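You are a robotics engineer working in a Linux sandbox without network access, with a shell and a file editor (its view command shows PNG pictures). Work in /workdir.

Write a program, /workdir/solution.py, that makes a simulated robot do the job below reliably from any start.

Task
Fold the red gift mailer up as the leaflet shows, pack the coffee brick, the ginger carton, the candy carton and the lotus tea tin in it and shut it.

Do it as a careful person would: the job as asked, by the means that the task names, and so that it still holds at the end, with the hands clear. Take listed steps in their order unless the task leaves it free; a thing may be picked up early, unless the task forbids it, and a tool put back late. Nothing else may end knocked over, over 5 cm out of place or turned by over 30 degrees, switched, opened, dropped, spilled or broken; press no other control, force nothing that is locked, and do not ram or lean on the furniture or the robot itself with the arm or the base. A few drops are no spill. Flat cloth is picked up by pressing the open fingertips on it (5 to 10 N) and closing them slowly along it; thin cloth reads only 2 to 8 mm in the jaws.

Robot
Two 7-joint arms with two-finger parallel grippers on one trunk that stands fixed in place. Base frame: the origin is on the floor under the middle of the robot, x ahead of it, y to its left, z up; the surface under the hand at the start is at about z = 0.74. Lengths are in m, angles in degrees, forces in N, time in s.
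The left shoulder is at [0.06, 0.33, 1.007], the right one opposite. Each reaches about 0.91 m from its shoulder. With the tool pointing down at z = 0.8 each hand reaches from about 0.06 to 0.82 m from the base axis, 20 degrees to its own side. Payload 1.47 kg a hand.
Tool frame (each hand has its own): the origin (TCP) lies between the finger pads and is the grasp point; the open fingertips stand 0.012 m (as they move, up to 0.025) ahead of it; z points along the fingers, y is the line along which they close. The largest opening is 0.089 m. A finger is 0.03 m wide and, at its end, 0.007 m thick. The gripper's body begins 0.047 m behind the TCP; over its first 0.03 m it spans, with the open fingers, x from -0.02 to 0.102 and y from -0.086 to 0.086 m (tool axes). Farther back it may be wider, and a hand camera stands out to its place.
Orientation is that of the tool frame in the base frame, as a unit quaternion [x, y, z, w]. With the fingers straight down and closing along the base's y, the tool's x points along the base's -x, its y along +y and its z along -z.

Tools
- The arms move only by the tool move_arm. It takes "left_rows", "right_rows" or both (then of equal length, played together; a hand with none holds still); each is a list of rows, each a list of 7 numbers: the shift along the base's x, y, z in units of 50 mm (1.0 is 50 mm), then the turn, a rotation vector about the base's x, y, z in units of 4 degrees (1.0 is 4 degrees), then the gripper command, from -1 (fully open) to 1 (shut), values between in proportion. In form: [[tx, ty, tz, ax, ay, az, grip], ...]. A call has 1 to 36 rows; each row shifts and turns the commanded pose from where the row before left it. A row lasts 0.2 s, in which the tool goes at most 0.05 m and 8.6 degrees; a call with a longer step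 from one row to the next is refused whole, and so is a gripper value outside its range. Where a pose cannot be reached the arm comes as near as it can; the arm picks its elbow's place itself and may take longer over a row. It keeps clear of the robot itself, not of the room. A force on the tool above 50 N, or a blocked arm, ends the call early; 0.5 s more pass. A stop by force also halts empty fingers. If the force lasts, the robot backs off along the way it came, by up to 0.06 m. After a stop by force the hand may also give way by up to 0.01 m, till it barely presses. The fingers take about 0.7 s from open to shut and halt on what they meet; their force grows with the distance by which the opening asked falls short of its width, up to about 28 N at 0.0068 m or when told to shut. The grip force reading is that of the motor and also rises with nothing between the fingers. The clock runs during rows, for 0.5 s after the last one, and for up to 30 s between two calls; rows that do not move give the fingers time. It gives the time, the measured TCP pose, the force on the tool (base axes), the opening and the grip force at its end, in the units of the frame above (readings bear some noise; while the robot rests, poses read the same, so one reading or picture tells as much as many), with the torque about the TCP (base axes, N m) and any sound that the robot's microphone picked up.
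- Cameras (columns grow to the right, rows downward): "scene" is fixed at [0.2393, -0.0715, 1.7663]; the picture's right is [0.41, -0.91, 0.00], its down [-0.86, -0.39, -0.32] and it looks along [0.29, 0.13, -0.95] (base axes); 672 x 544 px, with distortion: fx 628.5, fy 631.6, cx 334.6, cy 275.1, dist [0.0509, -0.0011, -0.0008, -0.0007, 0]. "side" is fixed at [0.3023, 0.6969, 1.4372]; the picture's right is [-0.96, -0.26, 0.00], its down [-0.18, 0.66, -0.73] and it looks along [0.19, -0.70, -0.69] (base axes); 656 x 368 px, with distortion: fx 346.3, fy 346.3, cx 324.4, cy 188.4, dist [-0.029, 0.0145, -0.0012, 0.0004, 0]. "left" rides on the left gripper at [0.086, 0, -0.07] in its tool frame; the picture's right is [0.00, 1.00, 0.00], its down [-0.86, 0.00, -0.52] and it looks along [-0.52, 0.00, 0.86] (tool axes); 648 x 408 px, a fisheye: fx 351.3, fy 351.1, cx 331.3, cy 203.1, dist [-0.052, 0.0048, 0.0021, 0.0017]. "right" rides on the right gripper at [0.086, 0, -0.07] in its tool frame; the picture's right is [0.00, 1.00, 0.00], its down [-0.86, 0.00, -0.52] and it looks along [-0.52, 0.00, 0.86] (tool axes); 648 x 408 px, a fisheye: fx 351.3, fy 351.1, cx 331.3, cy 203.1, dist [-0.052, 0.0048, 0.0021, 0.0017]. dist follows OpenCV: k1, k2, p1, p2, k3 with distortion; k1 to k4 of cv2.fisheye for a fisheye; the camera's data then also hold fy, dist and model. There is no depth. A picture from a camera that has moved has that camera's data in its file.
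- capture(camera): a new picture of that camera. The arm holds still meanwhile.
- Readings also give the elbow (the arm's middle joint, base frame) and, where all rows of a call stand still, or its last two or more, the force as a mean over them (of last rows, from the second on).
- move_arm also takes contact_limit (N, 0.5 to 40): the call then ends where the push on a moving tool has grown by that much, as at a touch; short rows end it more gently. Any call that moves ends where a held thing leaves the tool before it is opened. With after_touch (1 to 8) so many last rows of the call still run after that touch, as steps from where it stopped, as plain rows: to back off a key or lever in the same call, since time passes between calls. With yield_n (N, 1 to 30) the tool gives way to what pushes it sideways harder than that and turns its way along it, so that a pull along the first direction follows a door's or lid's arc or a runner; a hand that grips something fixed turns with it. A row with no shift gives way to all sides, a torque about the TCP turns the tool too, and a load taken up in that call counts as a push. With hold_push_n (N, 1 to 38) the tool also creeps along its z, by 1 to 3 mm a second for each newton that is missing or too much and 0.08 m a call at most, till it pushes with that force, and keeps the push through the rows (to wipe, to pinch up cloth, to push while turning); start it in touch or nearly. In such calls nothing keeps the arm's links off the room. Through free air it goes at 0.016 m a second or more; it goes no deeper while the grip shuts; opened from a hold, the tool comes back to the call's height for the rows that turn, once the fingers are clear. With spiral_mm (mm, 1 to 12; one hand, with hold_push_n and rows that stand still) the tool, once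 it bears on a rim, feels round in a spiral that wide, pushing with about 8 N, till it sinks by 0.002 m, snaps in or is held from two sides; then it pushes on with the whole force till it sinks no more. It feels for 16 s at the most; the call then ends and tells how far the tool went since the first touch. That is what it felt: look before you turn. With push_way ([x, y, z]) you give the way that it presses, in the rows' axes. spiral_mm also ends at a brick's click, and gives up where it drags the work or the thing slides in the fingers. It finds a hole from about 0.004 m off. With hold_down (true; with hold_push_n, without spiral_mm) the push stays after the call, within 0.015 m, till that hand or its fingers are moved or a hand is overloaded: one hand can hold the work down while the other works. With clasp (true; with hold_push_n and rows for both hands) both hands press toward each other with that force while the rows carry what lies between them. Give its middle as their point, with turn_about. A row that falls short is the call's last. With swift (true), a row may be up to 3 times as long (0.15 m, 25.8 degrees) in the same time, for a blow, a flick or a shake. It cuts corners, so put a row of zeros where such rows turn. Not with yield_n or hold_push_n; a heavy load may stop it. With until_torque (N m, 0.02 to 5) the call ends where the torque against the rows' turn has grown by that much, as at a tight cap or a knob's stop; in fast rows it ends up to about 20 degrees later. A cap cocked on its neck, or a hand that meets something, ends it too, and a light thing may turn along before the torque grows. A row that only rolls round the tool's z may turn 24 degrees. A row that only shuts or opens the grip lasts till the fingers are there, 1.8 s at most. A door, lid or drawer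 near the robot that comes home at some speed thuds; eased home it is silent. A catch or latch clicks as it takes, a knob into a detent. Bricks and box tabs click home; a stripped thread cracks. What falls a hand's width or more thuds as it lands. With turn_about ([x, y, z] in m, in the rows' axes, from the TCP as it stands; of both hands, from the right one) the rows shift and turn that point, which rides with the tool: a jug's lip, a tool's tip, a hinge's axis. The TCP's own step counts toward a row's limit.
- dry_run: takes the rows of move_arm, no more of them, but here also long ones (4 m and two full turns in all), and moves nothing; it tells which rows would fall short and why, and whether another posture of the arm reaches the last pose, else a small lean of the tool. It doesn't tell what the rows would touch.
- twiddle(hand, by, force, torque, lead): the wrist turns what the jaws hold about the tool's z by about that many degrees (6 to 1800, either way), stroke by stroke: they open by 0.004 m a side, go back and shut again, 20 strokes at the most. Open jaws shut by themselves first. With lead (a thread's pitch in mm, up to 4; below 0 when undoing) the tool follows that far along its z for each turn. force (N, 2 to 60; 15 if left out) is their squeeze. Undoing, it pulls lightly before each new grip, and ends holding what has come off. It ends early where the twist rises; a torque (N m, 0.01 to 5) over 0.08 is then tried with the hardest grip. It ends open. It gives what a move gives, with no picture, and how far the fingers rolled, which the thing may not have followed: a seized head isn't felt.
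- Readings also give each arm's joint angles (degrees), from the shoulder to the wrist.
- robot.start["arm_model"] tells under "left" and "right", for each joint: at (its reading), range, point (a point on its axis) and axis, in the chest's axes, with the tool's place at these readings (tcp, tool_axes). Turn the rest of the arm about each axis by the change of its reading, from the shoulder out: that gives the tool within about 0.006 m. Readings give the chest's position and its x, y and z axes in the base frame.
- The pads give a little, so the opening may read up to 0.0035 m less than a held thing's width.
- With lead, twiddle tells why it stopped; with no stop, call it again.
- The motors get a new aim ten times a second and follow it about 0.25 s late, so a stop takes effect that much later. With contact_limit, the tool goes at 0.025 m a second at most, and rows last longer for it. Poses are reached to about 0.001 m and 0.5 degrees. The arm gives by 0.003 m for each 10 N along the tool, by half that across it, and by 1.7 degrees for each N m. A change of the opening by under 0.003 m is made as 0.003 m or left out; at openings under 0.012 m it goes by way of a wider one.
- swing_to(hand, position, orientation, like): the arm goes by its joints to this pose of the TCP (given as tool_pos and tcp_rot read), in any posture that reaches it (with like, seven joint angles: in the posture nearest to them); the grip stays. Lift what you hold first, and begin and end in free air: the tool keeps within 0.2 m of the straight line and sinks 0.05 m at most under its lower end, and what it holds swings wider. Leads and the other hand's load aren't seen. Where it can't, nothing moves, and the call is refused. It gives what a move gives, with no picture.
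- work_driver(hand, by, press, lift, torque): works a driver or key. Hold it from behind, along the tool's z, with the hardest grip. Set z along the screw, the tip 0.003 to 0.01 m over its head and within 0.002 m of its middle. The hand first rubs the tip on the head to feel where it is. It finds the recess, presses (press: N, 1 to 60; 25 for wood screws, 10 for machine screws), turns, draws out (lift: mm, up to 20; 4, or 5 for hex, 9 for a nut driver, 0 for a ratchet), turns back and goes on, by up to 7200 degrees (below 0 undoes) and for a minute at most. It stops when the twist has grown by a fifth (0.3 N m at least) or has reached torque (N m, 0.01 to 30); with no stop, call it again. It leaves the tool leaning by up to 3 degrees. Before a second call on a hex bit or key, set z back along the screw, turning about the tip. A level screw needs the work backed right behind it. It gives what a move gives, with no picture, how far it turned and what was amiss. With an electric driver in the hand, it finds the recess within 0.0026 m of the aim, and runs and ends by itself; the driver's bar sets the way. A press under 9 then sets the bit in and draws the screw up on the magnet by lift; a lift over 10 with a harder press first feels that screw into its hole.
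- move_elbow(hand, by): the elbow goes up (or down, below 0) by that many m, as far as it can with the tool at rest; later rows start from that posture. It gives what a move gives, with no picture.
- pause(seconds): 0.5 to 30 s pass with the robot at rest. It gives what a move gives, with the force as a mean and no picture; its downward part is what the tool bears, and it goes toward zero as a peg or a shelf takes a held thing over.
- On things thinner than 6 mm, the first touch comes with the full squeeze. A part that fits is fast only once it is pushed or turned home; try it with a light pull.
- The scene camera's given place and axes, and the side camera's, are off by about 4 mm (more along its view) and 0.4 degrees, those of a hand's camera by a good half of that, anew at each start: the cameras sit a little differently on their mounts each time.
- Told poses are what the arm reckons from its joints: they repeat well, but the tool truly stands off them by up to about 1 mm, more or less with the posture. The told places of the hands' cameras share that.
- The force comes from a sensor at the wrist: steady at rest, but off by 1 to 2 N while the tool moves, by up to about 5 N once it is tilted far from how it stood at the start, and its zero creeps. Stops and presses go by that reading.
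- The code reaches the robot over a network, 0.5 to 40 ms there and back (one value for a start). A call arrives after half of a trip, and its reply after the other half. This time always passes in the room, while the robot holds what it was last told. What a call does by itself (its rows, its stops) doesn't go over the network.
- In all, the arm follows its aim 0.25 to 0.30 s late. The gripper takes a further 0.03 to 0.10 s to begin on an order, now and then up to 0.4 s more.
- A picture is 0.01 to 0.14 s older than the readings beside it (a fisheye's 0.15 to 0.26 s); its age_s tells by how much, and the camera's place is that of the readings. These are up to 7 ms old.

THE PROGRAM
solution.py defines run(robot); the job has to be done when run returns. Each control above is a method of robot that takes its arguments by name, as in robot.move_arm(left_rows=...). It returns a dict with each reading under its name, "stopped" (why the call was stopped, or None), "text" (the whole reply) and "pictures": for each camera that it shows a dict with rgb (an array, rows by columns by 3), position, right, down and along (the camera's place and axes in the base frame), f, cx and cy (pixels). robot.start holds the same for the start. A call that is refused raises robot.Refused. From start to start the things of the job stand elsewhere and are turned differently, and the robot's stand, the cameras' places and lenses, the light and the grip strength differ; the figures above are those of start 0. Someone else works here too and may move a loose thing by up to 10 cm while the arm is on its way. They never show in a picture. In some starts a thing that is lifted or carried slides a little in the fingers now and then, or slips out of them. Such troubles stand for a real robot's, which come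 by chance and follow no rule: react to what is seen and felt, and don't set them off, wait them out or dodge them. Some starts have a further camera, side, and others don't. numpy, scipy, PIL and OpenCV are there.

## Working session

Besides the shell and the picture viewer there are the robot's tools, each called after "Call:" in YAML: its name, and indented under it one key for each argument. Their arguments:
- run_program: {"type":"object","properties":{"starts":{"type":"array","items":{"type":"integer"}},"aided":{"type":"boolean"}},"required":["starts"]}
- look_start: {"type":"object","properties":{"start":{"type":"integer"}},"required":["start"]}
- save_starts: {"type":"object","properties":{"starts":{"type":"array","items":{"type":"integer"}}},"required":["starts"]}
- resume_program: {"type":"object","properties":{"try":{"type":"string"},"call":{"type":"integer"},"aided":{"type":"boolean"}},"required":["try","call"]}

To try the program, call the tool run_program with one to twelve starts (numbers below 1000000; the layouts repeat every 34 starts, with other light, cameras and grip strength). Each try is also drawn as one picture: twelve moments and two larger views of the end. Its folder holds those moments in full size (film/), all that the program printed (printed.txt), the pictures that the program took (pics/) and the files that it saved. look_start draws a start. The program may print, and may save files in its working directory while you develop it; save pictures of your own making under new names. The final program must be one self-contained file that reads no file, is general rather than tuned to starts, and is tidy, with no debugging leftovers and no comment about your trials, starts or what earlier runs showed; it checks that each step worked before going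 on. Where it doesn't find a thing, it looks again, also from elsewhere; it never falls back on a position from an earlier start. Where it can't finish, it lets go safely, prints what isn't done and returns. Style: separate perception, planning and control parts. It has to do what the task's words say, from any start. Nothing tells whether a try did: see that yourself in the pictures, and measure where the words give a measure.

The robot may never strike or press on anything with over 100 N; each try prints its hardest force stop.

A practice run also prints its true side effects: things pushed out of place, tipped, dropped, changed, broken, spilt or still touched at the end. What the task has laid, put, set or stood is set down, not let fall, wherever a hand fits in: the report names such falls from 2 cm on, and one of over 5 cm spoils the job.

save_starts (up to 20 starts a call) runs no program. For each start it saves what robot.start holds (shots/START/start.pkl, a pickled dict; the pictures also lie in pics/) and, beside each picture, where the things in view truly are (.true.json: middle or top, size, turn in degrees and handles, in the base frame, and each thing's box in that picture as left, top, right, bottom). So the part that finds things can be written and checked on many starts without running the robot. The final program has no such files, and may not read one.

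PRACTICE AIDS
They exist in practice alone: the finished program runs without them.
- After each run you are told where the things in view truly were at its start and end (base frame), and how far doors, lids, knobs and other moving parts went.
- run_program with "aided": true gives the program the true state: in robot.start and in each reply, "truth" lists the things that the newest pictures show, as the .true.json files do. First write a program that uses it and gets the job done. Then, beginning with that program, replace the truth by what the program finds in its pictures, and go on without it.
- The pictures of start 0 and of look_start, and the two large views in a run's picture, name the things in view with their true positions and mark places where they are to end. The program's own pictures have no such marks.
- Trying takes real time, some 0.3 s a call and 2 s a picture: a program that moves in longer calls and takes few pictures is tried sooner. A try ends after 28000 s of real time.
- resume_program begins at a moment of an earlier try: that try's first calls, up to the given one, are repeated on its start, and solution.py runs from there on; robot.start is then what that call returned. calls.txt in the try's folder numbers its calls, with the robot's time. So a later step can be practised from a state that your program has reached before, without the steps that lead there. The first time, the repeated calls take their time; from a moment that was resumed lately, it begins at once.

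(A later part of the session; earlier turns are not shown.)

```bash
cd /workdir && cat src/b_vision.py
```

```text
# ======================================================================================
# Perception
# ======================================================================================

CELL = 5.0
GRID = np.stack(np.meshgrid(np.arange(150, 1150, CELL), np.arange(-850, 850, CELL), [TABLE], indexing="ij"), -1)[:, :, 0]
WITHIN_REACH = np.hypot(GRID[..., 0] - 60, np.abs(GRID[..., 1]) - 330) < 830
LETTERING = cv2.getStructuringElement(cv2.MORPH_ELLIPSE, (9, 9))


def ramp(values, low, high):
    return np.clip((values - low) / (high - low), 0, 1).astype(np.float32)


class View:
    """One picture, with its colours taken relative to the table's wood."""

    def __init__(self, camera, picture, fingers=()):
        self.camera, self.lens = camera, picture
        self.told = shift(*np.multiply(picture["position"], 1000))
        self.told[:3, :3] = np.array([picture["right"], picture["down"], picture["along"]]).T
        self.pose = self.told
        rgb = cv2.GaussianBlur(picture["rgb"].astype(np.float32), (0, 0), 0.9) + 4
        log = np.log(rgb)
        colour = np.dstack([log[..., 0] - log[..., 1], log[..., 2] - log[..., 1], log.mean(2)])
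        wood = self._wood_colour(colour)
        warm, blue, light = np.moveaxis(colour - wood, 2, 0)
        unlike = np.hypot((warm + blue) / 0.09, (warm - blue + 0.25 * np.minimum(light, 0)) / 0.2)
        self.wood = cv2.morphologyEx(ramp(unlike, 1.5, 0.8) * ramp(light, -1.1, -0.7), cv2.MORPH_OPEN, LETTERING)
        self.red = ramp(warm, 0.3, 0.5) * ramp(warm + blue, 0.45, 0.65)
        self.redness = np.maximum(rgb[..., 0] - rgb[..., 1] * np.exp(wood[0]), 0).astype(np.float32)
        self.clear = np.ones_like(self.wood)
        for corners in fingers:
            cv2.fillConvexPoly(self.clear, cv2.convexHull(np.round(self.pixels(corners)).astype(np.int32)), 0)
        black = ramp(light, -1.0, -1.3) * ramp(warm, 0.08, -0.02) * ramp(blue, 0.05, 0.15)
        self.like = {
            "coffee brick": ramp(warm, -0.2, -0.1) * ramp(warm + blue, -0.25, -0.1) * ramp(light, 0.1, -0.2)
            * (1 - self.wood) * (1 - self.red) * (1 - black) * self.clear,
            "ginger carton": ramp(warm + blue, -0.15, -0.3) * ramp(warm, -0.25, -0.15),
            "candy carton": ramp(blue, 0.1, 0.18) * ramp(warm, -0.05, -0.12) * ramp(warm, -0.38, -0.28) * ramp(light, -0.3, 0.1),
            "lotus tea tin": ramp(warm, -0.27, -0.38) * ramp(light, -1.8, -1.4),
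        }

    def _wood_colour(self, colour):
        pixels = self.pixels(GRID[40:120, 60:-60].reshape(-1, 3))
        samples = np.stack([read(colour[..., channel], pixels) for channel in range(3)], 1)
        middle = np.array([0.18, -0.3, 4.9])
        for reach in (0.18, 0.1, 0.06):
            near = samples[(np.abs(samples - middle) < (reach, reach, 0.9)).all(1)]
            middle = np.median(near, 0) if len(near) > 40 else middle
        return middle

    def pixels(self, points, pose=None):
        local = apply(inverse(self.pose if pose is None else pose), points)
        k = self.lens["dist"]
        if self.lens["model"] == "fisheye":
            radius = np.maximum(np.hypot(local[..., 0], local[..., 1]), 1e-9)
            angle = np.arctan2(radius, local[..., 2])
            scale = angle * np.polyval([k[3], k[2], k[1], k[0], 1], np.minimum(angle, 1.5) ** 2) / radius
            u, v = local[..., 0] * scale, local[..., 1] * scale
        else:
            a, b = local[..., 0] / local[..., 2], local[..., 1] / local[..., 2]
            square = a * a + b * b
            scale = np.polyval([k[4], k[1], k[0], 1], square)
            u = a * scale + 2 * k[2] * a * b + k[3] * (square + 2 * a * a)
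            v = b * scale + k[2] * (square + 2 * b * b) + 2 * k[3] * a * b
        return np.stack([self.lens["f"] * u + self.lens["cx"], self.lens["fy"] * v + self.lens["cy"]], -1)

    def at(self, layer, points):
        return read(layer, self.pixels(points))


def read(layer, pixels):
    """A layer's values at these pixels; 0 outside the picture."""
    return ndimage.map_coordinates(layer, [pixels[..., 1], pixels[..., 0]], order=1, mode="constant")


def dotted(corners, spacing):
    """Points along a closed polygon, and the side's direction at each."""
    points, tangents = [], []
    for start, end in zip(corners, np.roll(corners, -1, 0)):
        count = max(1, round(np.linalg.norm(end - start) / spacing))
        points += [start + (end - start) * (index + 0.5) / count for index in range(count)]
        tangents += [unit(end - start)] * count
    return np.array(points), np.array(tangents)


class Face:
    """A flat face of a thing, as points along its rim and across it, in the frame of the part that bears it."""

    def __init__(self, part, corners, normal):
        corners = np.array(corners, float)
        self.part, self.normal = part, np.array(normal, float)
        self.rim, tangents = dotted(corners, 6.0)
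        self.outward = np.cross(tangents, self.normal)
        self.outward *= np.sign(np.sum(self.outward * (self.rim - corners.mean(0))))
        self.border = np.concatenate([np.linspace(a, b, 6, endpoint=False) for a, b in zip(corners, np.roll(corners, -1, 0))])
        spokes = dotted(corners, 25.0)[0] - corners.mean(0)
        self.spots = corners.mean(0) + np.concatenate([0.85 * spokes, 0.45 * spokes[::2]])


MAILER_FACES = [Face(panel, [(x, y, z) for x, y in outline], way * Z)
                for panel, (*_, outline) in PANELS.items() for z, way in ((0, -1), (CARD, 1))]


def faces_of(name):
    length, width, height = GOODS[name]
    if name == "lotus tea tin":
        plan = [(length / 2 * cos(a), length / 2 * sin(a)) for a in range(0, 360, 15)]
    else:
        plan = [(x * length / 2, y * width / 2) for x, y in ((1, 1), (-1, 1), (-1, -1), (1, -1))]
    sides = [Face(name, [(*a, 0), (*b, 0), (*b, height), (*a, height)], unit((b[1] - a[1], a[0] - b[0], 0)))
             for a, b in zip(plan, plan[1:] + plan[:1])]
    return sides + [Face(name, [(x, y, height) for x, y in plan], Z)]


GOODS_FACES = {name: faces_of(name) for name in GOODS}


def mailer_parts(box, angles):
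    parts = {}
    for panel, (parent, point, axis, _) in PANELS.items():
        angle = angles.get(panel, 0.0)
        base = parts.get(parent, box)
        parts[panel] = base @ turn(axis, angle, np.array([*point, MID])) if angle else base
    return parts


def outline_in(view, faces, parts):
    """The rim points that lie on a thing's outline in a picture: their parts, places, pixels and outward directions."""
    facing = [face for face in faces
              if apply(inverse(parts[face.part]), view.pose[:3, 3]) @ face.normal > face.rim[0] @ face.normal]
    covered = np.zeros(view.wood.shape, np.uint8)
    for face in facing:
        cv2.fillPoly(covered, [np.round(8 * view.pixels(apply(parts[face.part], face.border))).astype(np.int32)], 1, shift=3)
    names = [face.part for face in facing for _ in face.rim]
    local = np.concatenate([face.rim for face in facing])
    pixels, beyond, ahead = (
        view.pixels(np.concatenate([apply(parts[face.part], face.rim + nudge(face)) for face in facing]))
        for nudge in (lambda face: 0, lambda face: face.outward, lambda face: np.cross(face.normal, face.outward)))
    normals = (ahead - pixels)[:, ::-1] * (1, -1)
    normals *= np.sign(np.sum(normals * (beyond - pixels), 1, keepdims=True)) / (np.linalg.norm(normals, axis=1, keepdims=True) + 1e-9)
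    sideways = normals[:, ::-1] * (1, -1)
    keep = read(covered.astype(np.float32), pixels - 3 * normals) > 0.5
    for out, along in ((2, 0), (7, 0), (4, 3), (4, -3)):
        keep &= read(covered.astype(np.float32), pixels + out * normals + along * sideways) < 0.5
    return [name for name, kept in zip(names, keep) if kept], local[keep], pixels[keep], normals[keep]


def edge_offsets(view, level, inside, pixels, normals, reach):
    """How far along each normal the thing truly ends against the table; NaN where that isn't seen."""
    offsets = np.arange(-reach - 8, reach + 8.5, 0.5)
    lines = pixels[:, None] + offsets[:, None] * normals[:, None]
    profile = read(level, lines)
    fall = -ndimage.gaussian_filter1d(profile, 1.5, axis=1, order=1)
    within, without = np.roll(read(inside, lines), 6, 1), np.roll(read(view.wood, lines), -12, 1)
    crest = fall == ndimage.maximum_filter1d(fall, 3, axis=1)
    merit = fall * crest * (within > 0.5) * (without > 0.5) * (np.abs(offsets) <= reach) / (1 + (offsets / reach) ** 2)
    best, rows = merit.argmax(1).clip(1, len(offsets) - 2), np.arange(len(pixels))
    before, peak, after = (fall[rows, best + step] for step in (-1, 0, 1))
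    found = (merit[rows, best] > 0) & (peak > 0.05 * profile[rows, (best - 6).clip(0)])
    return np.where(found, offsets[best] + 0.25 * (after - before) / np.maximum(2 * peak - before - after, 1e-9), np.nan)


def mounted(view, error):
    """A camera's pose when it sits off its told place by a shift and a turn."""
    pose = shift(*error[:3])
    pose[:3, :3] = cv2.Rodrigues(np.radians(error[3:]))[0]
    return view.told @ pose


class Fit:
    """Adjusts the figures that place a thing until its outline lies on the edges in the pictures.

    With mounts, the cameras' errors are found along with them.
    """

    def __init__(self, views, faces, layers, place, guess, spread, reaches=(14, 8, 4, 3), mounts=None):
        self.views, self.place, self.count = views, place, len(guess)
        self.cameras = list(mounts or ())
        prior = np.concatenate([guess] + [np.zeros(6) for _ in self.cameras])
        spread = np.concatenate([spread] + [MOUNT_SPREAD[camera] for camera in self.cameras])
        figures = np.concatenate([guess] + [mounts[camera] for camera in self.cameras])
        for reach in reaches:
            self._match(figures, faces, layers, reach)
            figures = self._solve(figures, prior, spread, max(0.7, reach / 5))
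        misses = np.abs(self._misses(figures))
        self.values, self.mounts = figures[:self.count], self._mounts(figures)
        self.support = int(np.sum(misses < 1.5))
        self.share = self.support / max(1, len(misses))

    def _mounts(self, figures):
        return dict(zip(self.cameras, figures[self.count:].reshape(-1, 6)))

    def _match(self, figures, faces, layers, reach):
        parts, mounts, self.matches = self.place(figures[:self.count]), self._mounts(figures), []
        for view in self.views:
            if mounts:
                view.pose = mounted(view, mounts[view.camera])
            names, local, pixels, normals = outline_in(view, faces, parts)
            offsets = edge_offsets(view, *layers(view), pixels, normals, reach)
            seen = np.isfinite(offsets)
            index = np.array([list(parts).index(name) for name in names], int)
            self.matches.append((view, index[seen], local[seen], (pixels + offsets[:, None] * normals)[seen], normals[seen]))

    def _misses(self, figures):
        poses, mounts, misses = np.array(list(self.place(figures[:self.count]).values())), self._mounts(figures), []
        for view, index, local, targets, normals in self.matches:
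            points = np.einsum("nij,nj->ni", poses[index, :3, :3], local) + poses[index, :3, 3]
            pixels = view.pixels(points, mounted(view, mounts[view.camera]) if mounts else None)
            misses.append(np.sum((pixels - targets) * normals, 1))
        return np.concatenate(misses)

    def _solve(self, figures, prior, spread, scale):
        misses = self._misses(figures)
        slopes = np.stack([(self._misses(figures + 0.01 * step) - misses) / 0.01 for step in np.eye(len(figures))], 1)
        change = np.zeros(len(figures))
        for loosening in (4, 3, 2, 1, 1, 1):
            weights = EDGE_WEIGHT / (1 + ((misses + slopes @ change) / (scale * loosening)) ** 2) ** 2
            stiffness = slopes.T @ (slopes * weights[:, None]) + np.diag(spread ** -2.0)
            change = -np.linalg.solve(stiffness, slopes.T @ (weights * misses) + (figures - prior) / spread ** 2)
        self.doubt = np.sqrt(np.diag(np.linalg.inv(stiffness)))
        return figures + change


EDGE_WEIGHT = 0.25
MOUNT_SPREAD = {"left": [2.5] * 3 + [0.25] * 3, "right": [2.5] * 3 + [0.25] * 3, "scene": [4, 4, 8] + [0.4] * 3}


def red_layers(view):
    return view.redness, view.red


def cover(views, layer, points):
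    """How well points lie on what a layer marks rather than on bare table, summed over the last axis but one."""
    return sum(view.at(layer(view) - view.wood, points).sum(-1) for view in views)


def best_place(views, layer, spots, places):
    """Of the places (x, y, yaw) on the table, the one at which a thing's spots are best covered."""
    places = np.asarray(places, float)
    c, s = cos(places[:, 2:]), sin(places[:, 2:])
    points = np.stack([places[:, :1] + c * spots[:, 0] - s * spots[:, 1], places[:, 1:2] + s * spots[:, 0] + c * spots[:, 1],
                       np.broadcast_to(TABLE + spots[:, 2], (len(places), len(spots)))], -1)
    return places[np.argmax(cover(views, layer, points))]


def around(place, reach, step, swing, swing_step):
    shifts, turns = np.arange(-reach, reach + 1e-6, step), np.arange(-swing, swing + 1e-6, swing_step)
    return np.stack(np.meshgrid(shifts, shifts, turns), -1).reshape(-1, 3) + place


def mailer_spots(angles):
    parts = mailer_parts(np.eye(4), angles)
    return np.concatenate([apply(parts[face.part], face.spots) for face in MAILER_FACES[1::2]])


def search_blank(views):
    """Roughly where the flat blank lies, wherever that is."""
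    votes = sum(view.at(view.red - view.wood, GRID) for view in views)
    middle = GRID[np.unravel_index(np.argmax(ndimage.gaussian_filter(np.clip(votes, -1, 1), 70 / CELL)), votes.shape)]
    places = [around((*(middle + apply(turn(Z, yaw), (0, -50, 0)))[:2], yaw), 40, 20, 0, 1) for yaw in range(-180, 180, 8)]
    spots = mailer_spots({})[::2]
    place = best_place(views, lambda view: view.red, spots, np.concatenate(places))
    return best_place(views, lambda view: view.red, spots, around(place, 16, 4, 6, 2))


def finger_hulls(pose, gap):
    """Corner points of boxes round a hand's fingers and their linkage."""
    tip = finger_reach(gap)
    boxes = [((gap / 2 - 1.5, gap / 2 + 14), (tip - 45, tip + 2)), ((5, gap / 2 + 34), (-45, tip - 36))]
    return [apply(pose, [(x, side * y, z) for x in (-17, 17) for y in ys for z in np.linspace(*zs, 4)])
            for side in SIDES for ys, zs in boxes]


def cells_of(points):
    return (np.asarray(points)[..., :2] - GRID[0, 0, :2]) / CELL


def largest(mask):
    labels, count = ndimage.label(mask)
    return labels == 1 + np.argmax(np.bincount(labels.ravel(), minlength=2)[1:]) if count else mask


class Table:
    """The table top and the leaflet that stands on it, as distances from their borders."""

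    def __init__(self, views, box):
        bare = np.sum([view.at(view.wood, GRID) for view in views], 0) > 0.7
        under = np.zeros(bare.shape, np.uint8)
        for face in MAILER_FACES:
            cv2.fillPoly(under, [np.round(cells_of(apply(box, face.border))[:, ::-1]).astype(np.int32)], 1)
        under = ndimage.binary_dilation(under, iterations=3)
        bare = ndimage.binary_opening(bare, iterations=2)
        bare &= largest(bare | under)
        top = np.zeros(bare.shape, np.uint8)
        cv2.fillConvexPoly(top, cv2.convexHull(np.argwhere(bare)[:, ::-1].astype(np.int32)), 1)
        self.inland = ndimage.distance_transform_edt(np.pad(top, 1))[1:-1, 1:-1] * CELL
        self.leaflet = largest(ndimage.binary_opening((self.inland > 10) & ~bare & ~under, iterations=3))
        self.room = ndimage.distance_transform_edt(~self.leaflet) * CELL

    def from_edge(self, points):
        return read(self.inland, cells_of(points)[..., ::-1])

    def from_leaflet(self, points):
        return read(self.room, cells_of(points)[..., ::-1])


def search_goods(views, name, allowed):
    """Rough places among the allowed cells where one of the goods may lie, the likeliest first."""
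    def layer(view):
        return view.like[name] + 0.5 * (1 - view.wood) * view.clear

    votes = sum(view.at(view.like[name] - view.wood, GRID + 0.7 * GOODS[name][2] * Z) for view in views)
    votes = ndimage.gaussian_filter(votes * allowed, 12 / CELL) * allowed
    spots = np.concatenate([face.spots for face in GOODS_FACES[name]])
    for _ in range(4):
        if votes.max() < 0.05:
            return
        middle = GRID[np.unravel_index(np.argmax(votes), votes.shape)]
        votes[np.linalg.norm(GRID - middle, axis=2) < 50] = 0
        yield best_place(views, layer, spots, around((*middle[:2], 0), 30, 3, 0 if name == "lotus tea tin" else 84, 12))


def fit_goods(views, name, guess):
    return Fit(views, GOODS_FACES[name], lambda view: (1 - view.wood, (1 - view.wood) * view.clear * (1 - view.red)),
               lambda figures: {name: on_table(*figures)}, guess, [10, 10, 0.1 if name == "lotus tea tin" else 20], (8, 5, 3))


def silhouette_match(views, faces, parts):
    """How much red, less bare table, the faces cover in the pictures."""
    points = np.concatenate([apply(parts[face.part], face.border) for face in faces])
    cuts = np.cumsum([len(face.border) for face in faces])[:-1]
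    total = 0.0
    for view in views:
        evidence = (view.red - view.wood)[::3, ::3]
        covered = np.zeros(evidence.shape, np.uint8)
        for polygon in np.split(np.round(view.pixels(points) * 8 / 3).astype(np.int32), cuts):
            cv2.fillPoly(covered, [polygon], 1, shift=3)
        total += np.sum(evidence * covered)
    return total


def climb(views, place, guess, spread):
    """The figures, sought one at a time around a guess, with which the mailer's silhouette fits best."""
    def merit(figures):
        return silhouette_match(views, MAILER_FACES[1::2], place(figures)) - 3 * np.sum(((figures - guess) / spread) ** 2)

    figures = np.array(guess, float)
    for size in (0.7, 0.35, 0.2):
        for step in np.diag(spread) * size:
            figures = max((figures + count * step for count in range(-3, 4)), key=merit)
    return figures


class Mailer:
    """Where the mailer stands and how its creases are bent."""

    def __init__(self, box, angles=()):
        self.box, self.angles = box, dict(angles)

    def figures(self):
        return np.array([*self.box[:2, 3], yaw_of(self.box)])

    def parts(self):
        return mailer_parts(self.box, self.angles)


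def likeliest(views, mailer, panel, angles):
    """The one of a crease's angles with which the mailer's silhouette fits best; of equals, the first."""
    merits = [silhouette_match(views, MAILER_FACES[1::2], mailer_parts(mailer.box, {**mailer.angles, panel: angle}))
              for angle in angles]
    print("   likeliest", panel, angles, np.array(merits) - merits[0])
    return next(angle for angle, merit in zip(angles, merits) if merit > max(merits) - 12)


def fit_mailer(views, mailer, loose, mounts=None):
    """The mailer as the pictures show it; loose tells by how much which creases may be off."""
    def state(figures):
        return Mailer(on_table(*figures[:3]), {**mailer.angles, **dict(zip(loose, figures[3:]))})

    def place(figures):
        return state(figures).parts()

    guess = np.array([*mailer.figures(), *(mailer.angles.get(panel, 0.0) for panel in loose)])
    spread = np.array([12.0, 12.0, 4.0, *loose.values()])
    fit = Fit(views, MAILER_FACES, red_layers, place, climb(views, place, guess, spread), spread, mounts=mounts)
    return state(fit.values), fit


class Eyes:
    """Takes pictures, and keeps what is known of the cameras, the table and the things on it."""

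    def __init__(self, robot, arms):
        self.robot, self.arms = robot, arms
        self.mounts = {camera: np.zeros(6) for camera in MOUNT_SPREAD}
        self.mailer, self.table, self.goods = None, None, {}

    def look(self, *sides, scene=False):
        views = [View(NAME[side], self._picture(NAME[side]), finger_hulls(self.arms.pose(side), self.arms.gap(side)))
                 for side in sides] + ([View("scene", self._picture("scene"))] if scene else [])
        for view in views:
            view.pose = mounted(view, self.mounts[view.camera])
        return views

    def _picture(self, camera):
        return self.robot.capture(camera=camera)["pictures"][camera]

    def read_table(self, views):
        """Find the flat blank, the table, the leaflet and the goods; the blank also tells the cameras' errors."""
        mailer, fit = fit_mailer(views, Mailer(on_table(*search_blank(views))), {}, self.mounts)
        report("blank", mailer, fit)
        if fit.support < 400:
            raise Trouble("the blank was not found")
        self.mailer, self.mounts = mailer, fit.mounts
        close = [view for view in views if view.camera != "scene"]
        self.table = self.table or Table(close, mailer.box)
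        for name in GOODS:
            self.find_goods(name, close)

    def find_mailer(self, views, loose=(), expected=None):
        """Bring the mailer's state up to date, looking farther around if it isn't where it was."""
        mailer = Mailer(self.mailer.box, {**self.mailer.angles, **(expected or {})})
        spots = mailer_spots(mailer.angles)[::2]
        for reach in (0, 120):
            place = best_place(views, lambda view: view.red, spots, around(mailer.figures(), reach, 15, reach / 3, 8))
            found, fit = fit_mailer(views, Mailer(on_table(*place), mailer.angles), dict(loose))
            report("mailer", found, fit, loose)
            if fit.support > 60 and fit.share > 0.6:
                self.mailer = found
                return found
        raise Trouble("the mailer was not found")

    def find_slope(self, views, box, height, held):
        """How steeply the blank hangs from its front wall."""
        def place(figures):
            slope, back, x, y, z, yaw, roll = figures
            floor = tipped(box @ shift(x, y, z) @ turn(Z, yaw) @ turn(Y, roll), height, slope)
            return mailer_parts(floor, {"front": held + slope, "back": back})

        guess, spread = np.array([-15.0, 0, 0, 0, 0, 0, 0]), np.array([8.0, 1, 2, 2, 2, 1, 1])
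        fit = Fit(views, MAILER_FACES, red_layers, place, climb(views, place, guess, spread), spread)
        print("   see slope", fit.values, fit.support, fit.share, LAST.get("red gift mailer", {}).get("tilt"))
        return fit.values[0]

    def find_goods(self, name, views, near=None):
        """Bring the place of one of the goods up to date; tells whether it was seen."""
        allowed = WITHIN_REACH & (self.table.inland > 10) & (self.table.room > 10)
        if near is not None:
            allowed &= np.linalg.norm(GRID - near[:3, 3], axis=2) < 150
        for other, place in self.goods.items():
            allowed &= (np.linalg.norm(GRID - place[:3, 3], axis=2) > 35) | (other == name)
        for guess in search_goods(views, name, allowed):
            fit = fit_goods(views, name, guess)
            place = on_table(*fit.values)
            likeness = max(view.at(view.like[name], apply(place, GOODS_FACES[name][-1].spots)).mean() for view in views)
            report(name, place, fit, likeness)
            if fit.support >= 12 and fit.share > 0.5 and fit.doubt[:2].max() < 2.5 and likeness > 0.4:
                self.goods[name] = place
                return True
        return False
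```

```bash
cd /workdir && cat src/d_goods.py src/e_blank.py src/f_pack.py
```

```text
# ======================================================================================
# Planning: moving the goods
# ======================================================================================

SHOULDER = {side: np.array([60.0, -side * 330.0, 1007.0]) for side in SIDES}
GRIP_HEIGHT = 12.0
HOVER = 75.0
LEAFLET_LEAN = 0.35


def side_of(place):
    return LEFT if place[1, 3] > 0 else RIGHT


def stretch(pose, side):
    """The distance from the shoulder to the wrist."""
    return np.linalg.norm(apply(pose, (0, 0, -247)) - SHOULDER[side])


def hand_points(pose, gap):
    """Points on the outside of a hand: fingers, linkage, camera and body."""
    tip = finger_reach(gap)
    blocks = ((-15, 15, gap / 2, gap / 2 + 13, tip - 38, tip), (-14, 14, 0, gap / 2 + 45, -72, tip - 50),
              (70, 103, 0, 16, -97, -63), (-55, 45, 0, 45, -220, -80))
    return apply(pose, [(x, side * y, z) for x0, x1, y0, y1, z0, z1 in blocks
                        for x in np.linspace(x0, x1, 3) for y in (y0, y1) for z in (z0, z1) for side in SIDES])


def distance_to(points, place, size):
    """How far the nearest of the points is from a block that stands at a place."""
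    local = np.abs(apply(inverse(place), points) - (0, 0, size[2] / 2)) - np.divide(size, 2)
    return np.linalg.norm(np.maximum(local, 0), axis=-1).min()


def leaflet_clearance(table, points):
    return np.min(table.from_leaflet(points) + LEAFLET_LEAN * (points[:, 2] - TABLE))


class Grip:
    """A way to hold one of the goods: the closing direction and the hand's lean in the thing's own frame."""

    def __init__(self, name, direction, lean):
        self.name, self.direction, self.lean = name, direction, lean
        self.width = GOODS[name][1 if direction % 180 else 0]
        self.opening = min(FULL_GAP, self.width + 24)
        self.pose = turn(Z, direction) @ tool((0, 0, GRIP_HEIGHT + max(0, lean - 20) / 8), leaning(0, lean), -Y, self.width)

    def margin(self, eyes, place, side):
        """The room that the hand has to spare at a place, below 0 if it can't go there."""
        pose = place @ self.pose
        if not -10 <= bearing(pose, side) < 230:
            return -np.inf
        points = hand_points(pose, self.opening)
        rooms = [distance_to(points, eyes.goods[name], GOODS[name]) - 4 for name in eyes.goods if name != self.name]
        return min(*rooms, leaflet_clearance(eyes.table, points) - 15, 700 - stretch(pose, side), 15)


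def any_grips(name):
    directions = range(0, 360, 30 if name == "lotus tea tin" else 90)
    return [Grip(name, direction, lean) for direction in directions for lean in (0, -12, 12, -25, 25, 40)]


def packing_grips(name):
    if name == "candy carton":
        return [Grip(name, direction, 0) for direction in (90, 270)]
    return [Grip(name, direction, -12) for direction in range(0, 360, 30 if name == "lotus tea tin" else 180)]


def best_grip(eyes, grips, side):
    """The grip with most room, narrow and upright if possible; None if none fits."""
    place = eyes.goods[grips[0].name]
    margins = {grip: grip.margin(eyes, place, side) for grip in grips}
    return max((grip for grip in grips if margins[grip] >= 0), default=None,
               key=lambda grip: margins[grip] - 0.2 * (grip.width + abs(grip.lean))
               - 0.02 * abs(bearing(place @ grip.pose, side) - 60))


def halfway(start, goal, side):
    """The pose midway between two others, with the wrist turning the way that its joint allows."""
    twist = turn(Z, -side * (bearing(goal, side) - bearing(start, side)) / 2)
    return blend(moved_to(twist @ start, start[:3, 3]), moved_to(inverse(twist) @ goal, goal[:3, 3]), 0.5)


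def take(arms, eyes, grips, side):
    """Look at one of the goods from above and grip it; None if none of these grips fits."""
    name = grips[0].name
    for _ in range(8):
        grip = best_grip(eyes, grips, side)
        if grip is None:
            return None
        hover = raised(eyes.goods[name] @ grip.pose, HOVER)
        arms.go(side, (halfway(arms.aim[side], hover, side), grip.opening), hover, settle=1)
        if not eyes.find_goods(name, eyes.look(side), eyes.goods[name]):
            seek_goods(arms, eyes, name, side)
            continue
        place = min((eyes.goods[name] @ turn(Z, angle) for angle in (0, 180)), key=lambda place: apart(place @ grip.pose, hover))
        eyes.goods[name], pose = place, place @ grip.pose
        if apart(raised(pose, HOVER), hover) > 25 or grip.margin(eyes, place, side) < -3:
            continue
        arms.go(side, (raised(pose, 24), grip.opening), pace=25, settle=1)
        if not arms.feel(side, pose, 4):
            arms.grip({side: grip.width - 6})
            note("gripped " + name, [NAME[side]])
            if arms.holds(side, grip.width - 1):
                return grip
            arms.grip({side: grip.opening})
        arms.go(side, raised(pose, HOVER))
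    raise Trouble(f"the {name} could not be gripped")


def seek_goods(arms, eyes, name, side):
    """Look for one of the goods from above where it last was, then from all over the table."""
    last = eyes.goods.get(name)
    stands = [] if last is None else [(side, min(last[0, 3], 620), last[1, 3], last)]
    for hand, x, y, near in stands + [(hand, x, -hand * 380, None) for hand in (side, -side) for x in (400, 600)]:
        views = []
        for ahead, direction in ((-40, -X), (0, hand * Y - X), (0, hand * Y)):
            stand = tool((x + ahead, y, TABLE + 260), -Z, direction, FULL_GAP)
            arms.go(hand, (halfway(arms.aim[hand], stand, hand), FULL_GAP), stand, settle=1)
            views += eyes.look(hand)
            if eyes.find_goods(name, views, near):
                return
    raise Trouble(f"the {name} was not found")


def carry(arms, eyes, grip, side, *path):
    """Take one of the goods along a path; if it slips out on the way, find it and tell so."""
    try:
        arms.go(side, *path, pace=30, settle=1, carrying=True)
        if arms.holds(side, grip.width - 1):
            return True
    except Slipped:
        pass
    eyes.goods[grip.name] = on_table(*arms.aim[side][:2, 3], 0)
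    arms.grip({side: grip.width + 6})
    arms.go(side, raised(arms.aim[side], 90))
    seek_goods(arms, eyes, grip.name, side)
    return False


def set_down(arms, side, pose, opening):
    """Lower what a hand holds until it stands, and let go of it."""
    arms.feel(side, raised(pose, -6), 3)
    print("set down at", apply(inverse(pose), arms.pose(side)[:3, 3]), arms.force(side))
    arms.grip({side: opening})
    arms.go(side, raised(pose, 28), pace=15)
    arms.go(side, raised(pose, HOVER + 15))


def free_spots(eyes, name, side, taken):
    """Places for one of the goods that are clear of the taken ground and the other things, the handiest first."""
    good = (ndimage.distance_transform_edt(~taken) * CELL > 58) & (eyes.table.inland > 50) & (eyes.table.room > 80)
    good &= (np.linalg.norm((GRID - SHOULDER[side])[..., :2], axis=2) < 660) & (GRID[..., 0] > 300) & (side * GRID[..., 1] < 0)
    for other, place in eyes.goods.items():
        good &= (np.linalg.norm(GRID - place[:3, 3], axis=2) > 115) | (other == name)
    spots = GRID[good]
    effort = np.linalg.norm(spots - eyes.goods[name][:3, 3], axis=1) + 0.5 * np.linalg.norm(spots - (480, -side * 300, TABLE), axis=1)
    return spots[np.argsort(effort)]


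def park(arms, eyes, name, taken):
    """Move one of the goods to free ground, lying as it will in the mailer; tells whether a grip fitted."""
    side = side_of(eyes.goods[name])
    grip = take(arms, eyes, any_grips(name), side)
    if grip is None:
        return False
    start = eyes.goods[name]
    yaws = [90 - grip.direction] if name == "lotus tea tin" else [-90, 90]
    places = (on_table(*spot[:2], yaw) for spot in free_spots(eyes, name, side, taken) for yaw in yaws + [yaws[0] + 180])
    goal = next((place for place in places if grip.margin(eyes, place, side) > 8
                 and any(later.margin(eyes, place, side) > 8 for later in packing_grips(name))), start)
    way = np.linspace(start[:3, 3], goal[:3, 3], 30)
    crosses = any(distance_to(way, eyes.goods[other], GOODS[other]) < 75 for other in eyes.goods if other != name)
    height = 42 if crosses else 12
    here, there = raised(start @ grip.pose, height), raised(goal @ grip.pose, height)
    if carry(arms, eyes, grip, side, here, halfway(here, there, side), there, raised(goal @ grip.pose, 8)):
        set_down(arms, side, goal @ grip.pose, grip.opening)
        eyes.goods[name] = goal
    return True


# ======================================================================================
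# Planning: making room and laying the blank straight
# ======================================================================================

FACING = on_table(0, 0, -90)
PIVOT = np.array([0.0, 45.0, 0.0])
TURNING_RADIUS = 253.0
TRAY = on_table(500, 0, -90)


def overview(side):
    return FACING @ tool((side * 260, 420, 370), leaning(0, 10), -Y, FULL_GAP)


def survey(arms, eyes):
    """Look over the whole table with both hands from three heights."""
    arms.move({side: [(overview(side), FULL_GAP)] for side in SIDES})
    arms.stand({side: overview(side) for side in SIDES})
    views = eyes.look(*SIDES, scene=True)
    for stand in (lambda side: tool((side * 240, 520, 300), leaning(side * 28), -side * X, FULL_GAP),
                  lambda side: tool((side * 170, 480, 240), -Z, (side * 0.35, -0.94, 0), FULL_GAP)):
        arms.move({side: [FACING @ stand(side)] for side in SIDES}, settle=1)
        views += eyes.look(*SIDES)
    eyes.read_table(views)
    for name in GOODS:
        if name not in eyes.goods:
            seek_goods(arms, eyes, name, RIGHT)


def working_place(table):
    """Where the blank lies straight before the robot, on the table and free to turn past the leaflet."""
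    edge = GRID[np.argmax(table.from_edge(GRID[:, 0] * (1, 0, 1)) > 0), 0, 0]
    x = max(edge + 135, 420)
    while table.from_leaflet(apply(on_table(x, 0, -90), PIVOT[None]))[0] < TURNING_RADIUS + 15:
        x -= CELL
    return on_table(x, 0, -90)


def next_stroke(box, goal):
    """Where one stroke takes the blank: first to the goal's turning point, then round it."""
    pivot = apply(goal, PIVOT)
    angle = wrap(yaw_of(goal) - yaw_of(box))
    angle *= 1 / np.ceil(abs(angle) / 62 + 1e-9) if np.linalg.norm(apply(box, PIVOT) - pivot) < 35 else 0
    return on_table(*pivot[:2], yaw_of(box) + angle) @ shift(*-PIVOT)


def between(box, goal, share):
    return blend(box @ shift(*PIVOT), goal @ shift(*PIVOT), share) @ shift(*-PIVOT)


def ground_needed(box, goal):
    """The cells that the blank sweeps on its way to the goal, and those where the hands work low."""
    ground = np.zeros(GRID.shape[:2], np.uint8)

    def cover_with(corners):
        cv2.fillPoly(ground, [np.round(cells_of(corners)[:, ::-1]).astype(np.int32)], 1)

    while apart(box, goal) > 1:
        stroke = next_stroke(box, goal)
        for share in np.linspace(0, 1, 12):
            for face in MAILER_FACES[::2]:
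                cover_with(apply(between(box, stroke, share), face.border))
        box = stroke
    for frame, half, near, far in ((goal, 245, -120, 290), (TRAY, 245, -120, 125), (TRAY, 360, -50, 15)):
        cover_with(apply(frame, [(-half, near, 0), (half, near, 0), (half, far, 0), (-half, far, 0)]))
    return ground > 0


def in_the_way(eyes, name, ground):
    cells = GRID[ground]
    return distance_to(cells, eyes.goods[name], GOODS[name]) < 12


def clear_ground(arms, eyes, ground):
    """Park the goods that lie on ground which is needed."""
    for _ in range(3):
        for name in GOODS:
            if name in eyes.goods and in_the_way(eyes, name, ground):
                side = side_of(eyes.goods[name])
                park(arms, eyes, name, ground)
                arms.go(side, raised(arms.aim[side], 60))
    if any(in_the_way(eyes, name, ground) for name in eyes.goods):
        raise Trouble("the goods could not be moved out of the way")


def slide_blank(arms, eyes, goal):
    """Press two fingertips on the blank and draw it one stroke toward the goal."""
    def fingers(places, z):
        middle = yaw_of(between(box, stroke, 0.5))
        return {side: [(on_table(*apply(place, PIVOT)[:2], yaw_of(place) - middle - 90)
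                        @ tool((side * 125, 0, z), leaning(side * 8), (-side * 0.5, -0.87, 0)), 0) for place in places]
                for side in SIDES}

    box = eyes.mailer.box
    stroke = next_stroke(box, goal)
    arms.grip(dict.fromkeys(SIDES, 0))
    arms.stand({side: path[0][0] for side, path in fingers([box], 170).items()})
    box = eyes.find_mailer(eyes.look(*SIDES, scene=True)).box
    if apart(box, goal) < 16:
        return True
    stroke = next_stroke(box, goal)
    arms.move(fingers([box], 12))
    arms.move(fingers([box], CARD - 1.5), pace=6, settle=1)
    note("pressing", ["scene"])
    arms.move(fingers([between(box, stroke, share) for share in steps(0, 1.1, 0.1)], CARD - 1.5), pace=14, spin_pace=5, settle=1)
    note("drawn", ["scene"])
    arms.move(fingers([between(box, stroke, 1.1)], 40))
    eyes.mailer = Mailer(stroke)
    return False


def lay_blank(arms, eyes):
    for side in sorted(SIDES, key=lambda side: side * arms.pose(side)[1, 3], reverse=True):
        for posture in (ELBOW_UP, ELBOW_OUT):
            arms.swing(side, FACING @ tool((side * 300, 520, 350), -Z, -side * X), posture)
    survey(arms, eyes)
    goal = working_place(eyes.table)
    print("goal", goal[:2, 3])
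    clear_ground(arms, eyes, ground_needed(eyes.mailer.box, goal))
    if not any(slide_blank(arms, eyes, goal) for _ in range(16)):
        raise Trouble("the blank could not be laid straight")
    survey(arms, eyes)


# ======================================================================================
# Planning: packing
# ======================================================================================

# Where the goods go on the mailer's floor, in an order that leaves the fingers room.
SLOTS = {
    "coffee brick": (-34.5, -25.0),
    "candy carton": (47.0, -17.5),
    "ginger carton": (38.5, 30.5),
    "lotus tea tin": (-48.0, 29.0),
}


def in_slot(box, grip, side):
    """The tool pose that holds one of the goods in its slot."""
    direction = 180 + 90 * side if grip.name == "candy carton" else 0
    return box @ shift(*SLOTS[grip.name], CARD) @ turn(Z, direction - grip.direction) @ grip.pose


def try_packing(arms, eyes, name):
    """Take one of the goods round the lid and set it in its slot; tells whether it got there."""
    def outside(pose, y):
        x, _, z = apply(inverse(box), pose[:3, 3])
        return moved_to(pose, apply(box, (side * max(side * x, 290), y, z)))

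    side, box = side_of(eyes.goods[name]), eyes.mailer.box
    gate = box @ tool((side * 300, -60, 160), -Z, side * -0.5 * X - Y)
    arms.go(side, halfway(arms.aim[side], gate, side))
    arms.stand({side: gate})
    grip = take(arms, eyes, packing_grips(name), side)
    if grip is None:
        if not park(arms, eyes, name, ground_needed(TRAY, TRAY)):
            raise Trouble(f"no grip fits the {name}")
        return False
    lifted = raised(arms.aim[side], 42)
    aside = outside(lifted, min(apply(inverse(box), lifted[:3, 3])[1], 120))
    gate = moved_to(in_slot(box, grip, side), apply(box, (side * 270, -50, lifted[2, 3] - TABLE)))
    if not carry(arms, eyes, grip, side, lifted, aside, halfway(aside, gate, side), gate):
        return False
    note("gate " + name, [NAME[side]]); inhand(grip, side); eyes.look(side)
    box = eyes.find_mailer(eyes.look(-side, scene=True), {"lid": 4}).box
    slot = in_slot(box, grip, side)
    if not carry(arms, eyes, grip, side, raised(gate, 32), raised(slot, 72), raised(slot, 30)):
        return False
    note("over " + name, [NAME[side]]); inhand(grip, side); eyes.look(side)
    set_down(arms, side, slot, grip.width + 6)
    peek = box @ tool((side * 130, -15, 170), leaning(side * 35), -side * X)
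    arms.go(side, halfway(arms.aim[side], peek, side), peek, settle=1)
    note("put " + name, [NAME[side]]); inbox(); eyes.look(*SIDES, scene=True)
    return True


def pack(arms, eyes, name):
    for _ in range(6):
        side = side_of(eyes.goods[name])
        packed = try_packing(arms, eyes, name)
        watch = before(eyes.mailer.box, side)
        arms.go(side, raised(arms.aim[side], 40), halfway(raised(arms.aim[side], 40), watch, side), watch)
        if packed:
            del eyes.goods[name]
            return
    raise Trouble(f"the {name} could not be packed")
```

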